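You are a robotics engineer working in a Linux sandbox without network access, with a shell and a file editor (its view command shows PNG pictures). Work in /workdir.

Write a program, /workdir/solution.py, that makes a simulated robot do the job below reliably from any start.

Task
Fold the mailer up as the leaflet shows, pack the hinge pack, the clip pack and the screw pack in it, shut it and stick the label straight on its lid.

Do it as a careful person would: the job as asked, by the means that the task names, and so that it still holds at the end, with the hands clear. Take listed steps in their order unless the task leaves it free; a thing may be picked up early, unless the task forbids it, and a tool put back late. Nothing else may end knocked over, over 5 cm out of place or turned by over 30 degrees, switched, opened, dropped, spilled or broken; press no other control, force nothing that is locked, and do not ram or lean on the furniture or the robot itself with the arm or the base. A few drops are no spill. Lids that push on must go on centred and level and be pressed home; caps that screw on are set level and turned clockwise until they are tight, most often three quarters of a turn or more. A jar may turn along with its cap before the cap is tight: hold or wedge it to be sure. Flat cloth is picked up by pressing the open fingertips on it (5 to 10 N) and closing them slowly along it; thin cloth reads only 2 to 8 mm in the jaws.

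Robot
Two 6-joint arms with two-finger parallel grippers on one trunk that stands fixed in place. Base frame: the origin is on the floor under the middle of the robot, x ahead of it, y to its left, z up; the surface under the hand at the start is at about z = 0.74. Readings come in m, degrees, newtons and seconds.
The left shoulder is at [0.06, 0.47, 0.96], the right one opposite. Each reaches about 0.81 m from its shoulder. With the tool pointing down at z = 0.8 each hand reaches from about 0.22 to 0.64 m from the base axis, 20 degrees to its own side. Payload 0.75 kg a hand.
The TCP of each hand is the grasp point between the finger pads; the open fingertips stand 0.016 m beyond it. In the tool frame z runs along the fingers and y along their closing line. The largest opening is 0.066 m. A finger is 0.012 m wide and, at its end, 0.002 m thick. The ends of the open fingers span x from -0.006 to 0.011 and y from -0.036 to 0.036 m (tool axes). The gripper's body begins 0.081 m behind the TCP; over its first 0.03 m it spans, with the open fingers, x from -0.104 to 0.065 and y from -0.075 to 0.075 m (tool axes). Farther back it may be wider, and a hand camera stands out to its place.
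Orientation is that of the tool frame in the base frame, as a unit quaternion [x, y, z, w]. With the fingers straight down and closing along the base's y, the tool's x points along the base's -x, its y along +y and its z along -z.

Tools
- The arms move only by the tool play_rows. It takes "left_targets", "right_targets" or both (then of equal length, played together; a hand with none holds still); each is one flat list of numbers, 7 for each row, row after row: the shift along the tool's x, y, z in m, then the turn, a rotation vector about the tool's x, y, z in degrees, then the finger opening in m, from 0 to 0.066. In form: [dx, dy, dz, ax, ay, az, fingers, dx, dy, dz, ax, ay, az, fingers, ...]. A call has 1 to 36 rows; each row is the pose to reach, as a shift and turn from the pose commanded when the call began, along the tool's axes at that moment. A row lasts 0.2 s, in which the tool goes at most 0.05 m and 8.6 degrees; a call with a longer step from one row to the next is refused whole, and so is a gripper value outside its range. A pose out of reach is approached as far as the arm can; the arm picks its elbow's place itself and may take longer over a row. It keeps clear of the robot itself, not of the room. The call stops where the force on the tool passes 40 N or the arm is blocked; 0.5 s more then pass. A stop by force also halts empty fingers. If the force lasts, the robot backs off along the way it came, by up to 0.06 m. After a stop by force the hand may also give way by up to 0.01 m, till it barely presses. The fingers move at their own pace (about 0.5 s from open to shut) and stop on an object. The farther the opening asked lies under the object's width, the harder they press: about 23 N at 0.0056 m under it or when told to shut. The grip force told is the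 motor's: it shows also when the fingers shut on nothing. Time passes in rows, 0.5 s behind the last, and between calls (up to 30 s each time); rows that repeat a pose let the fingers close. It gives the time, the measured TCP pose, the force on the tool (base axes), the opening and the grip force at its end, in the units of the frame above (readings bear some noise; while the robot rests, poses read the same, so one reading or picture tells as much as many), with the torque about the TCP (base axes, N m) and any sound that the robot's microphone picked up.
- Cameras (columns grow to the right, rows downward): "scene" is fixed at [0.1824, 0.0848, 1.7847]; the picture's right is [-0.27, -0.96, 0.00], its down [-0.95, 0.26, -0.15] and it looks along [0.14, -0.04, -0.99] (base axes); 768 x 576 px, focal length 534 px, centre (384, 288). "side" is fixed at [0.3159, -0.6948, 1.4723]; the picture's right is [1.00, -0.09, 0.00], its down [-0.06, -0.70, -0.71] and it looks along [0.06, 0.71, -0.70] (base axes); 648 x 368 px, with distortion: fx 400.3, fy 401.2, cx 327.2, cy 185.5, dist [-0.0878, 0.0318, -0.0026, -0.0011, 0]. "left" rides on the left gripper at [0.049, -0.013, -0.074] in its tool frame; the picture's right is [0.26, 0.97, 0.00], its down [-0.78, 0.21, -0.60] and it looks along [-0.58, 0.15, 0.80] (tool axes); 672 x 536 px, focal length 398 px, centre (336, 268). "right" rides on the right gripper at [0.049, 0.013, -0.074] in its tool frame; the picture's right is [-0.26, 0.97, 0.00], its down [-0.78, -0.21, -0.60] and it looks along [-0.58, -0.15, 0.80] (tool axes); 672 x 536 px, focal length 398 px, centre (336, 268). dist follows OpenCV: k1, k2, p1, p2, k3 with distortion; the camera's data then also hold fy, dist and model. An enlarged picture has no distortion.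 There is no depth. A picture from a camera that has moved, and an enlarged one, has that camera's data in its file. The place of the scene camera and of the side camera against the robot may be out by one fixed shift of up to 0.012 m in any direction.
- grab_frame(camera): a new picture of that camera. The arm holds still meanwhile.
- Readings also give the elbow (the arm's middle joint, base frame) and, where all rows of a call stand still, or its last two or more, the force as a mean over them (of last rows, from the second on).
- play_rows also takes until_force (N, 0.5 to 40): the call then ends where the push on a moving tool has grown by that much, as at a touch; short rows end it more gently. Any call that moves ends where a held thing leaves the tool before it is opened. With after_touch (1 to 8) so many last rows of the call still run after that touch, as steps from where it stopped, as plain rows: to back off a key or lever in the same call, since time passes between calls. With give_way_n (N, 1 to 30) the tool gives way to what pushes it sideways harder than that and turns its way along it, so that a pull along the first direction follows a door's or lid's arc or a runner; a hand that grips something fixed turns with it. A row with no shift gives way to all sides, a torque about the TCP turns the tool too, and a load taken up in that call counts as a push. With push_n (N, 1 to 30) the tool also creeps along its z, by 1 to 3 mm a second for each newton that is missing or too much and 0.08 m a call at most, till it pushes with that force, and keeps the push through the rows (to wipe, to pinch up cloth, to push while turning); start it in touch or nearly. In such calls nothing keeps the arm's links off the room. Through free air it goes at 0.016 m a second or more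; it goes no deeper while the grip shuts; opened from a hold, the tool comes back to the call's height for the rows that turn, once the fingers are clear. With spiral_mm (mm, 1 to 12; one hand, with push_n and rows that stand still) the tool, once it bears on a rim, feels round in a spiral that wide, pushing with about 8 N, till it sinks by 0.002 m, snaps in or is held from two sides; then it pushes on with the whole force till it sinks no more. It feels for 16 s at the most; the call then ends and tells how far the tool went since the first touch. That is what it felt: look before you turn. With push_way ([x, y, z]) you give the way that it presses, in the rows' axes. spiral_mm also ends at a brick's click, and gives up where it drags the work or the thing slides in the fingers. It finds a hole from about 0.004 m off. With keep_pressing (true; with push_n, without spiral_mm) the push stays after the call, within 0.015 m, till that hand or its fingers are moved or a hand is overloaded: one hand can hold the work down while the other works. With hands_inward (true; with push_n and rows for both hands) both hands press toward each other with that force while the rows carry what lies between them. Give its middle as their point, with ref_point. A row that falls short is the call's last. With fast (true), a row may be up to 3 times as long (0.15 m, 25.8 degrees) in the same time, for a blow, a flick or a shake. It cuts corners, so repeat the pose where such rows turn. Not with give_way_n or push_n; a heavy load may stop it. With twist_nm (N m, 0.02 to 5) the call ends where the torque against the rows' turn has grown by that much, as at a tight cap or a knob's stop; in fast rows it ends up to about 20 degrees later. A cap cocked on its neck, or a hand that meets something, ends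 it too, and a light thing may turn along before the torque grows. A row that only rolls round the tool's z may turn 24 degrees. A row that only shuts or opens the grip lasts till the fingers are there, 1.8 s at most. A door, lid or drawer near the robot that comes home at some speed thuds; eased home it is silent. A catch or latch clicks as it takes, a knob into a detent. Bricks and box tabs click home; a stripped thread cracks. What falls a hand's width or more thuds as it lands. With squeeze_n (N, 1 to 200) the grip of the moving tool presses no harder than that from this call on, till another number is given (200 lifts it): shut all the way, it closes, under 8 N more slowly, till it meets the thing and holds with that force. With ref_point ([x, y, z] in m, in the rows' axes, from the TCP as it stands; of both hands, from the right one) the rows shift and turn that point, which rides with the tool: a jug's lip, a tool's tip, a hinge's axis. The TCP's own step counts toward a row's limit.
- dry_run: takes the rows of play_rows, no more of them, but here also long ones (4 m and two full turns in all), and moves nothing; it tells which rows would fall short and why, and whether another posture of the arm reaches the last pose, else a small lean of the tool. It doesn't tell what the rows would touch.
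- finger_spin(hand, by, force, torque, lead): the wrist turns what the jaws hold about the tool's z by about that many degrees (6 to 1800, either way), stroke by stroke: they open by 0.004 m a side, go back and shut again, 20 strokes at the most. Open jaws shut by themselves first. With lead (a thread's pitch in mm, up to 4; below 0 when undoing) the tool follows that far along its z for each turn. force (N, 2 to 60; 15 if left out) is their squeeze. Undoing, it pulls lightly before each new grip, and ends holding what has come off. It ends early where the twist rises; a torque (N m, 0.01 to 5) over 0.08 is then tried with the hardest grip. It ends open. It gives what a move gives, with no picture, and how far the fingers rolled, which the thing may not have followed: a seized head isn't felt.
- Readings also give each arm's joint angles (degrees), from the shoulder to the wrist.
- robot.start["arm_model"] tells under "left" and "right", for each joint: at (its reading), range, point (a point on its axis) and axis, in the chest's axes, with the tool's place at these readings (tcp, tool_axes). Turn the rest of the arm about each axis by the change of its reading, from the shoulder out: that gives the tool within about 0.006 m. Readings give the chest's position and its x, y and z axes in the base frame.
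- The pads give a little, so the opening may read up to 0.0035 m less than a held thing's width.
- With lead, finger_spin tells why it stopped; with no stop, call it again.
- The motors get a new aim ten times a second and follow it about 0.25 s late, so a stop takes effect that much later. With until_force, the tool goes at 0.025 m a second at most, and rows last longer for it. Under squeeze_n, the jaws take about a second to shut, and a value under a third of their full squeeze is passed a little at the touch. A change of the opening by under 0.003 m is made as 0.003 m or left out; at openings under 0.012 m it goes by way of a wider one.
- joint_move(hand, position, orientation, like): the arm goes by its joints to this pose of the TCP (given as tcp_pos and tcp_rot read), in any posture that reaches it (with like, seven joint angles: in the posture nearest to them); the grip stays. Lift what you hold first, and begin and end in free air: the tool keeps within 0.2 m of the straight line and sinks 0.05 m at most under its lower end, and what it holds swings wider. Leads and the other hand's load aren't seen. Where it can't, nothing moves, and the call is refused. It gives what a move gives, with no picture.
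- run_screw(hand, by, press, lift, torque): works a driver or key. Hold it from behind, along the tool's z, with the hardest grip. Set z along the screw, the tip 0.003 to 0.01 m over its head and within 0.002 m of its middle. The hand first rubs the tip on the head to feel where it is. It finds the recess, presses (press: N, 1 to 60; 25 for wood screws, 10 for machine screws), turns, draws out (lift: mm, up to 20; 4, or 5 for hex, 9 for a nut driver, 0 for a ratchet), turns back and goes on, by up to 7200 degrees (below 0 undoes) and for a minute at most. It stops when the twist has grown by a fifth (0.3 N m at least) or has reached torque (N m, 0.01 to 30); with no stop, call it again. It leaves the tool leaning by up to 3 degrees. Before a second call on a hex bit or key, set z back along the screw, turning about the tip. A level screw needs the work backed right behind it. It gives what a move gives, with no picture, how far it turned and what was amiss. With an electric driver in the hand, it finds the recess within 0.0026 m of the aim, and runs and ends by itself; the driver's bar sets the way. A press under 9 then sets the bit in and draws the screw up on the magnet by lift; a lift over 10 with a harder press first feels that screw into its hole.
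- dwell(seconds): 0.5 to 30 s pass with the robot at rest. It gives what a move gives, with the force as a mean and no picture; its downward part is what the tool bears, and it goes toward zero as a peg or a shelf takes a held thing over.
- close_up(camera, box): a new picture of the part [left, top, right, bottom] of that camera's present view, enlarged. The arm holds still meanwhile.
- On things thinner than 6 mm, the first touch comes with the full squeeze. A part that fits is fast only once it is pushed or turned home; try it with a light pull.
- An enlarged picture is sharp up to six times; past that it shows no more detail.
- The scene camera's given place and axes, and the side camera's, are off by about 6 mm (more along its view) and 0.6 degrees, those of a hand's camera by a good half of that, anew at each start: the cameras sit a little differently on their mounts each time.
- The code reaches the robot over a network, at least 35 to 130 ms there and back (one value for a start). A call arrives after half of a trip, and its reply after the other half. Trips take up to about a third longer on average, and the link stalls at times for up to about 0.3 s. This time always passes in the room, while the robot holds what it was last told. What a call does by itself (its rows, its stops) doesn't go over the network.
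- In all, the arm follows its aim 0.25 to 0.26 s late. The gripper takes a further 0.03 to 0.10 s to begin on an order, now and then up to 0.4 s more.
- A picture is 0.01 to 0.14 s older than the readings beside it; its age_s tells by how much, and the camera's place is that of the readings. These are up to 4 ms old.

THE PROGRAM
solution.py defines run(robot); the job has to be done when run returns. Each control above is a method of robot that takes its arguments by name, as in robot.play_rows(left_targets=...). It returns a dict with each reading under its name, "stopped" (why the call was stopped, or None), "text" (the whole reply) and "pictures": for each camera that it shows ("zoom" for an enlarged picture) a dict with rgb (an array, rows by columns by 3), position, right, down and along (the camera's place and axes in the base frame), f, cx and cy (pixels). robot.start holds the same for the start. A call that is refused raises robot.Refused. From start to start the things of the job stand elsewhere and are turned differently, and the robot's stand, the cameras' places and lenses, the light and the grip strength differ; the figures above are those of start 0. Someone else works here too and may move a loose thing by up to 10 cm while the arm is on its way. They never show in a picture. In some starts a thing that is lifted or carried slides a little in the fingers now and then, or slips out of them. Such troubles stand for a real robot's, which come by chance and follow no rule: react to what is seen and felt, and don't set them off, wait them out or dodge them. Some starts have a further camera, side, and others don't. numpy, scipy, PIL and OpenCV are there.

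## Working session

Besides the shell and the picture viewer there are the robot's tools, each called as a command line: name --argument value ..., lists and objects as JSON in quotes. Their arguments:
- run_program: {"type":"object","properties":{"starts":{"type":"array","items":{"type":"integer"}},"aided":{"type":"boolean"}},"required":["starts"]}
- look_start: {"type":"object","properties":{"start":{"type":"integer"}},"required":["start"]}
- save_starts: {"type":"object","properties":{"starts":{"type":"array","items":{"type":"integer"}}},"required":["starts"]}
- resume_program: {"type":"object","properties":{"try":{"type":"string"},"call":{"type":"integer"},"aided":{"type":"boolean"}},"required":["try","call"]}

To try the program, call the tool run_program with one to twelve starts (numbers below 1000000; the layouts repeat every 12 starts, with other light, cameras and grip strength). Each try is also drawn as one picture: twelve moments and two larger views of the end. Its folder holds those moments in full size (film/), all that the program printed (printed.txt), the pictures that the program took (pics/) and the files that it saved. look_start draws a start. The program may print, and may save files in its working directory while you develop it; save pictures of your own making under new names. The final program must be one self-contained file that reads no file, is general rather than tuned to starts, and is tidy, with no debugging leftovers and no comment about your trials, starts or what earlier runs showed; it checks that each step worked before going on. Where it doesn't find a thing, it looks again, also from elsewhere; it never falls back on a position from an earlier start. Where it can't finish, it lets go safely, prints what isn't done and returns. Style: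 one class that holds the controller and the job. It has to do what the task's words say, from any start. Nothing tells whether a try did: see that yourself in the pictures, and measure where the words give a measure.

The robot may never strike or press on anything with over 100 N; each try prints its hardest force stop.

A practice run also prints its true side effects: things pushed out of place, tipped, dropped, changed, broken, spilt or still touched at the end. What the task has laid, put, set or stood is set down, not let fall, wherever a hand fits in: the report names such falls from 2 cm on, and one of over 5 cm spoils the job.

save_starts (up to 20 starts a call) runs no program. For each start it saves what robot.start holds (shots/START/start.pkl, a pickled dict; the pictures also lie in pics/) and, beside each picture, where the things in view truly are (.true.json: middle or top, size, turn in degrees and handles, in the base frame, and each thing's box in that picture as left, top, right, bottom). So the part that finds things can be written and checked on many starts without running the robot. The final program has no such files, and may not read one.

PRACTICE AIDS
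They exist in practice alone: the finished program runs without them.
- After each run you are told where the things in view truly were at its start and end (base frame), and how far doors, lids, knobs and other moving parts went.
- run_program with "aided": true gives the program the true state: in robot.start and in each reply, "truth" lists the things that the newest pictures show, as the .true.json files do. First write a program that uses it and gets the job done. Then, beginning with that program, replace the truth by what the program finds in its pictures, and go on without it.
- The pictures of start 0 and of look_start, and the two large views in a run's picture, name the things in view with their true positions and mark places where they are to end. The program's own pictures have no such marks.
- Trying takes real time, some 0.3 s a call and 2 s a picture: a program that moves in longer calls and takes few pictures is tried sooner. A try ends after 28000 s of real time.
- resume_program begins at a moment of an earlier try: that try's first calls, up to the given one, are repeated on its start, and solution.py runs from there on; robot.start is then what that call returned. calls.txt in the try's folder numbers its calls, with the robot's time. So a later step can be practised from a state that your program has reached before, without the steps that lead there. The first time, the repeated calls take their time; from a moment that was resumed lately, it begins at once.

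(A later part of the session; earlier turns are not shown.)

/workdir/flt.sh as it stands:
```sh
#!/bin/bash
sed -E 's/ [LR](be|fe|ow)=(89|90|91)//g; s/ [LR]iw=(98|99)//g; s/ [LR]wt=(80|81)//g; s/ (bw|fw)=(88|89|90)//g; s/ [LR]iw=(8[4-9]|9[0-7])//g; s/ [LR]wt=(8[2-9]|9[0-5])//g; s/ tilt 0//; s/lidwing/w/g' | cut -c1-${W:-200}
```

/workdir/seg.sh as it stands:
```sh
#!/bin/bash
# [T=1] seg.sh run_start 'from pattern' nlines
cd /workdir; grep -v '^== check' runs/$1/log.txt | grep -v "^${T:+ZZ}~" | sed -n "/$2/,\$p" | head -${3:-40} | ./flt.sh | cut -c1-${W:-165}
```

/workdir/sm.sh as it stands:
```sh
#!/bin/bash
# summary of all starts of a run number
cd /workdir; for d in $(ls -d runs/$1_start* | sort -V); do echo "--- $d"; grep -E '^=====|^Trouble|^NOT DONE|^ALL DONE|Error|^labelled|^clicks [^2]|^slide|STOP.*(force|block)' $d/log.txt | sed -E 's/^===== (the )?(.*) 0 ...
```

```bash
cd /workdir; ./sm.sh 108 | sed -E 's/labelled \(array\((\[[^]]*\])\), np.float64\(([-0-9.]{5})[0-9]*\)\)/label \1 \2/; s/stopped in row ([0-9]+) \(([a-z]+) hand\): the force on the tool passed its limit at ([0-9]+) N[^*T]*/F\3 \2 /g' | cut -c1-700
```

```text
--- runs/108_start48
walls; **back wall 1@242; left end; right end; hinge pack; Trouble with the hinge pack: the hinge pack is not in the fingers **hinge pack 1@500; clip pack; screw pack; tuck flap; left wing; right wing; shutting the lid; label; label [21.92,  1.65, 56.78] 0.034 1.0 pressing the label down; ALL DONE 
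--- runs/108_start49
walls; left end; right end; hinge pack; clip pack; screw pack; tuck flap; left wing; right wing; shutting the lid; label; label [19.89,  0.78, 56.72] -0.62 1.0 pressing the label down; ALL DONE 
--- runs/108_start50
walls; left end; right end; hinge pack; clip pack; screw pack; tuck flap; left wing; right wing; shutting the lid; label; label [20.95,  2.56, 56.7 ] 0.015 1.0 pressing the label down; ALL DONE 
--- runs/108_start51
walls; left end; right end; hinge pack; clip pack; screw pack; tuck flap; left wing; right wing; shutting the lid; label; label [19.31,  0.88, 56.84] -0.41 1.0 pressing the label down; ALL DONE 
--- runs/108_start52
slide clip pack [466.24 251.48 756.69] [460.   290.   756.69] walls; left end; right end; hinge pack; clip pack; screw pack; tuck flap; left wing; right wing; shutting the lid; label; label [19.66,  1.31, 56.51] -0.97 1.0 pressing the label down; ALL DONE 
--- runs/108_start53
slide clip pack [486.49 265.22 756.72] [420.   290.   756.72] walls; left end; right end; hinge pack; clip pack; screw pack; tuck flap; left wing; right wing; shutting the lid; label; label [21.77,  0.1 , 56.11] 0.364 1.0 pressing the label down; ALL DONE 
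--- runs/108_start54
walls; left end; right end; hinge pack; clip pack; screw pack; tuck flap; left wing; right wing; shutting the lid; label; label [18.79, -0.46, 56.92] -0.01 1.0 pressing the label down; ALL DONE 
--- runs/108_start55
walls; left end; right end; hinge pack; clip pack; Trouble with the clip pack: the clip pack is not in the fingers **clip pack 1@455; screw pack; tuck flap; left wing; right wing; shutting the lid; label; label [18.94,  0.13, 56.87] -0.21 1.0 pressing the label down; ALL DONE 
--- runs/108_start56
slide screw pack [562.16 205.74 756.55] [320.   290.   756.55] walls; left end; right ears; right side wall; Trouble with the right side wall: a hand fell short of its way **right side wall 1@438; STOP 451 F40 right Trouble with the right side wall: F40 right **right side wall 2@457; STOP 472 F41 right Trouble with the right side wall: F41 right **right side wall 3@478; STOP 498 F46 right Trouble with the right side wall: F46 right T DONE the right side wall 4 tries did not do it 
--- runs/108_start57
slide hinge pack [568.58 253.7  756.71] [520.   290.   756.71] walls; left end; right end; hinge pack; clip pack; screw pack; tuck flap; left wing; right wing; shutting the lid; label; label [21.08,  1.65, 57.03] 0.299 1.0 pressing the label down; ALL DONE 
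--- runs/108_start58
slide hinge pack [445.04 248.65 756.52] [440.   290.   756.52] walls; left end; right end; clicks 0 **right inner wall 1@543; hinge pack; clip pack; screw pack; tuck flap; left wing; right wing; shutting the lid; label; label [17.86,  0.7 , 56.17] 0.262 1.0 pressing the label down; ALL DONE 
--- runs/108_start59
slide hinge pack [409.02 231.08 756.81] [420.   290.   756.81] raising the lid; Trouble with raising the lid: a hand fell short of its way **raising the lid 1@171; Trouble with raising the lid: a hand fell short of its way **raising the lid 2@183; **raising the lid 3@232; Trouble with raising the lid: a hand fell short of its way NOT DONE raising the lid 4 tries did not do it 
```

```bash
cd /workdir && T=1 W=190 ./seg.sh 108_start59 'locate' 75; grep -E 'aside|^label|=====' runs/108_start56/log.txt | tail -9
```

```text
locate hinge pack (array([409.02, 231.08, 739.81]), np.float64(-32.27640624798087), array([70, 42, 17])) 5.571391677176876
locate clip pack (array([314.09, 277.38, 739.81]), np.float64(-5.174936333612639), array([70, 36, 17])) 7.328744953753921
locate screw pack (array([578.97, 422.29, 739.81]), np.float64(123.24135345388079), array([55, 36, 17])) 9.537452941321838
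seen hinge pack (array([408.64, 230.93, 739.81]), np.float64(147.55250693975324), array([70, 42, 17])) 3.69309933535842 [-0.37 -0.14  0.  ]
slide hinge pack [409.02 231.08 756.81] [420.   290.   756.81]
~ 136 t=160.2 l p=[-243.1   77.5   25.7] e=[-0.4  1.1  0.7] F=[0. 0. 0.] op=0
~ 137 t=161.1 l p=[-242.6   76.6   24.6] e=[ 0.1  0.2 -0.4] F=[0. 0. 0.] op=0
~ 138 t=162.3 l p=[-242.6   75.3   18.4] e=[ 0.1 -1.1  1.4] F=[ 0.  0. -6.] op=0
~ 139 t=164.5 l p=[-299.    89.    18.6] e=[ 2.5 -0.1  1.6] F=[-1.6  0.3 -6. ] op=0
~ 140 t=166.5 l p=[-301.2   87.2   45.9] e=[ 0.2 -1.9 -1.1] F=[0. 0. 0.] op=10
locate hinge pack (array([421.49, 291.72, 739.81]), np.float64(-33.270773587418745), array([70, 42, 17])) 5.763977850571364
===== raising the lid 0 143 168.9
~ 145 t=172.8 r p=[ 66.7 176.7  11. ] e=[-3.3 -3.3  0. ] F=[0. 0. 0.] op=0
~ 146 t=173.6 r p=[ 69.7 180.8  10.9] e=[-0.3  0.8 -0.1] F=[0. 0. 0.] op=0
~ 147 t=174.4 r p=[ 70.8 181.   10.4] e=[ 0.8  1.  -0.6] F=[0. 0. 0.] op=0
~ 148 t=175.2 r p=[ 70.3 179.8  12.1] e=[ 0.3 -0.2  1.1] F=[0. 0. 0.] op=0
~ 149 t=176.1 r p=[ 70.5 179.2  10.8] e=[ 0.5 -0.8 -0.2] F=[0. 0. 0.] op=0
~ 150 t=178.1 r p=[ 69.3 180.    5.2] e=[-0.7  0.   2.2] F=[  0.   0. -22.] op=0
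~ 152 t=181.7 l p=[-109.6  178.9   10.7] e=[-0.5 -1.1  0.1] F=[0. 0. 0.] op=66 | r p=[ 69.2 180.    5.3] e=[-0.8  0.   2.3] F=[  0.   0. -22.] op=0
~ 153 t=182.6 l p=[-109.4  179.6    9.4] e=[-0.4 -0.4 -1.2] F=[0. 0. 0.] op=66 | r p=[ 69.2 180.    5.3] e=[-0.8  0.   2.3] F=[  0.   0. -22.] op=0
~ 154 t=183.4 l p=[-109.4  180.5    9.9] e=[-0.3  0.5 -0.7] F=[0. 0. 0.] op=66 | r p=[ 69.2 180.    5.3] e=[-0.8  0.   2.3] F=[  0.   0. -22.] op=0
~ 155 t=184.8 l p=[-108.3  181.7    4.2] e=[-0.3  1.7 -0.4] F=[ 0.  0. -4.] op=66 | r p=[ 69.2 180.    5.3] e=[-0.8  0.   2.3] F=[  0.   0. -22.] op=0
~ 156 t=186.3 l p=[-100.   180.3    4.7] e=[-0.   0.3  0.5] F=[ 3.  -0.  -1.5] op=66 | r p=[ 69.1 180.1   5.3] e=[-0.9  0.1  2.3] F=[ -2.4   0.  -22. ] op=0
~ 157 t=187.3 l p=[-100.   180.3    4.7] e=[-0.   0.3  0.5] F=[ 3. -0. -5.] op=66 | r p=[ 69.1 180.1   5.2] e=[-0.9  0.1  2.2] F=[ -2.4   0.  -22. ] op=0
~ 158 t=188.4 l p=[-100.   180.7    4.9] e=[-0.   0.7  0.7] F=[ 4.5 -0.   0. ] op=66 | r p=[ 69.  180.2   5.3] e=[-1.   0.2  2.3] F=[ -3.6   0.  -22. ] op=0
~ 159 t=191.3 l p=[-93.  181.1  29.6] e=[-0.7  1.1  0.3] F=[ 3.9 -0.  -1.1] op=66 | r p=[ 69.2 180.2   5.2] e=[-0.8  0.2  2.2] F=[ -3.1   0.  -22. ] op=0
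crank 4.5 -0.4 -0.0 [-0.72  1.15  0.25]
~ 160 t=192.7 l p=[-108.6  180.7   30.1] e=[0.4 0.7 0.7] F=[0. 0. 0.] op=66 | r p=[ 69.5 179.9   5.2] e=[-0.5 -0.1  2.2] F=[ -0.   0. -22.] op=0
~ 161 t=195.5 r p=[ 69.1 178.4  32.6] e=[-0.9 -1.6 -0.4] F=[0. 0. 0.] op=10
~ 163 t=201.7 r p=[ 26.2 -21.8  14.2] e=[1.2 0.2 0.2] F=[0. 0. 0.] op=66
~ 164 t=202.5 r p=[ 25.  -21.8  13.9] e=[ 0.   0.2 -0.1] F=[0. 0. 0.] op=66
TEXT 165 204.5 right hand out of reach, approached as far as the arm can: row 7 (row 7: the arm would meet the robot's body; short by 0.009 m and 2.0 degrees)
~ 165 t=204.5 r p=[ 25.5 -21.3   6.3] e=[0. 0. 0.] F=[0. 0. 0.] op=66
Trouble with raising the lid: a hand fell short of its way
~ 166 t=207.1 l p=[-116.4  180.2  104.7] e=[1.6 0.2 0.9] F=[0. 0. 0.] op=66
TEXT 167 208.6 right hand out of reach, approached as far as the arm can: row 4 (row 4: the arm would meet the robot's body; short by 0.011 m and 0.0 degrees)
~ 167 t=208.6 r p=[ 25.8 -22.6   6.6] e=[0. 0. 0.] F=[0. 0. 0.] op=66
~ 168 t=211.0 r p=[ 29.2 -43.   51.6] e=[  3.4 -20.4 -20. ] F=[0. 0. 0.] op=66
     fit 0.996 [326.5 -14.9] -89.7 front=2 back=1
===== raising the lid 1 171 214.6
~ 173 t=219.7 r p=[ 25.2 -23.3  12.3] e=[ 0.2 -1.3 -1.7] F=[0. 0. 0.] op=66
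~ 174 t=220.6 r p=[ 23.2 -22.1  14.4] e=[-1.8 -0.1  0.4] F=[0. 0. 0.] op=66
~ 175 t=221.4 r p=[ 25.2 -21.8  15.4] e=[0.2 0.2 1.4] F=[0. 0. 0.] op=66
~ 176 t=222.2 r p=[ 25.6 -21.8  13.6] e=[ 0.6  0.2 -0.4] F=[0. 0. 0.] op=66
TEXT 177 223.6 right hand out of reach, approached as far as the arm can: row 4 (row 4: the arm would meet the robot's body; short by 0.004 m and 1.0 degrees)
~ 177 t=223.6 r p=[ 26.7 -20.9   5.8] e=[0. 0. 0.] F=[0. 0. 0.] op=66
Trouble with raising the lid: a hand fell short of its way
TEXT 178 225.0 right hand out of reach, approached as far as the arm can: row 4 (row 4: the arm would meet the robot's body; short by 0.011 m and 0.0 degrees)
~ 178 t=225.0 r p=[ 26.8 -21.9   6.3] e=[0. 0. 0.] F=[0. 0. 0.] op=66
TEXT 179 226.4 right hand out of reach, approached as far as the arm can: row 4 (row 4: the arm would meet the robot's body; short by 0.011 m and 0.0 degrees)
~ 179 t=226.4 r p=[ 27.9 -24.3   6.7] e=[0. 0. 0.] F=[0. 0. 0.] op=66
~ 180 t=228.2 r p=[ 28.1 -27.6  35.8] e=[ 0.2 -3.3 -0.9] F=[0. 0. 0.] op=66
     fit 0.996 [323.3 -15.8] -90.0 front=2 back=1
===== raising the lid 2 183 231.8
~ 185 t=236.8 r p=[ 16.3 -11.3  11.3] e=[1.3 0.7 0.3] F=[0. 0. 0.] op=0
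~ 186 t=237.7 r p=[ 16.4 -12.7   8.7] e=[ 1.4 -0.7 -2.3] F=[0. 0. 0.] op=0
~ 187 t=238.7 r p=[ 13.  -11.7  13.1] e=[-2.   0.3  2.1] F=[0. 0. 0.] op=0
~ 188 t=239.5 r p=[ 13.5 -11.2  12.8] e=[-1.5  0.8  1.8] F=[0. 0. 0.] op=0
~ 189 t=240.3 r p=[ 17.1 -12.6   8.9] e=[ 2.1 -0.6 -2.1] F=[0. 0. 0.] op=0
~ 190 t=241.7 r p=[ 18.  -13.    1.4] e=[ 3.  -1.  -1.6] F=[  0.   0. -12.] op=0
~ 191 t=242.8 r p=[15.3 -2.1  1.6] e=[ 1.2 -4.8 -1.4] F=[ -0.2   2.8 -12. ] op=0
~ 192 t=243.8 r p=[15.5  2.4  1.7] e=[ 1.4 -0.3 -1.3] F=[ -0.3   3.5 -12. ] op=0
~ 193 t=246.0 r p=[15.   4.3 31.6] e=[ 0.8  1.6 -1.4] F=[0. 0. 0.] op=10
     fit 0.996 [340.2 -14.5] -89.4 front=2 back=1
~ 197 t=252.9 r p=[ 67.2 182.3  14. ] e=[-2.8  2.3  3. ] F=[0. 0. 0.] op=0
~ 198 t=253.7 r p=[ 69.3 179.8  11. ] e=[-0.7 -0.2 -0. ] F=[0. 0. 0.] op=0
~ 199 t=255.7 r p=[ 70.  179.6   5.3] e=[ 0.  -0.4  2.3] F=[  0.   0. -22.] op=0
~ 201 t=259.4 l p=[-109.4  179.4    9.5] e=[-0.4 -0.6 -1.1] F=[0. 0. 0.] op=66 | r p=[ 70.  179.5   5.3] e=[-0.  -0.5  2.3] F=[  0.   0. -22.] op=0
~ 202 t=260.2 l p=[-108.2  178.7    9.7] e=[ 0.9 -1.3 -0.9] F=[0. 0. 0.] op=66 | r p=[ 70.  179.5   5.3] e=[-0.  -0.5  2.3] F=[  0.   0. -22.] op=0
~ 203 t=261.0 l p=[-107.3  181.3   13.4] e=[1.7 1.3 2.9] F=[0. 0. 0.] op=66 | r p=[ 70.  179.5   5.3] e=[-0.  -0.5  2.3] F=[  0.   0. -22.] op=0
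~ 204 t=261.9 l p=[-109.7  180.8   10.6] e=[-0.7  0.8  0. ] F=[0. 0. 0.] op=66 | r p=[ 70.  179.6   5.3] e=[ 0.  -0.4  2.3] F=[  0.   0. -22.] op=0
~ 205 t=263.3 l p=[-110.2  182.1    4.2] e=[-2.2  2.1 -0.4] F=[ 0.  0. -4.] op=66 | r p=[ 70.1 179.6   5.3] e=[ 0.1 -0.4  2.3] F=[  0.   0. -22.] op=0
~ 206 t=264.7 l p=[-97.  178.5   5.1] e=[ 3.  -1.5  0.9] F=[ 3.  -0.  -1.5] op=66 | r p=[ 69.9 179.6   5.3] e=[-0.1 -0.4  2.3] F=[ -2.4   0.  -22. ] op=0
~ 207 t=265.7 l p=[-97.1 178.4   5.1] e=[ 2.9 -1.6  0.9] F=[ 3. -0. -5.] op=66 | r p=[ 69.9 179.6   5.2] e=[-0.1 -0.4  2.2] F=[ -2.4   0.  -22. ] op=0
~ 208 t=266.7 l p=[-97.  178.8   5.3] e=[ 3.  -1.2  1.1] F=[ 4.5 -0.   0. ] op=66 | r p=[ 69.9 179.8   5.2] e=[-0.1 -0.2  2.2] F=[ -3.6   0.  -22. ] op=0
===== the left ears 0 263 417.7
===== the left side wall 0 295 510.7
===== the left inner wall 0 330 583.7
aside [380.  40.]
===== the right ears 0 372 665.5
===== the right side wall 0 411 762.8
===== the right side wall 1 438 817.5
===== the right side wall 2 457 861.9
===== the right side wall 3 478 908.8
```

```bash
cd /workdir && wc -l src/*.py && ls runs | tail -20
```

```text
   352 src/a_head.py
   272 src/b_ctl.py
   220 src/c_cal.py
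   171 src/c_see.py
   135 src/d_place.py
   139 src/dev.py
   237 src/e_fold.py
   179 src/f_pack.py
   111 src/g_shut.py
   131 src/h_label.py
    67 src/i_job.py
    16 src/z_run.py
  2030 total
103_start44
103_start45
103_start46
103_start47
104_start36
105_start38
106_start36
107_start38
108_start48
108_start49
108_start50
108_start51
108_start52
108_start53
108_start54
108_start55
108_start56
108_start57
108_start58
108_start59
```

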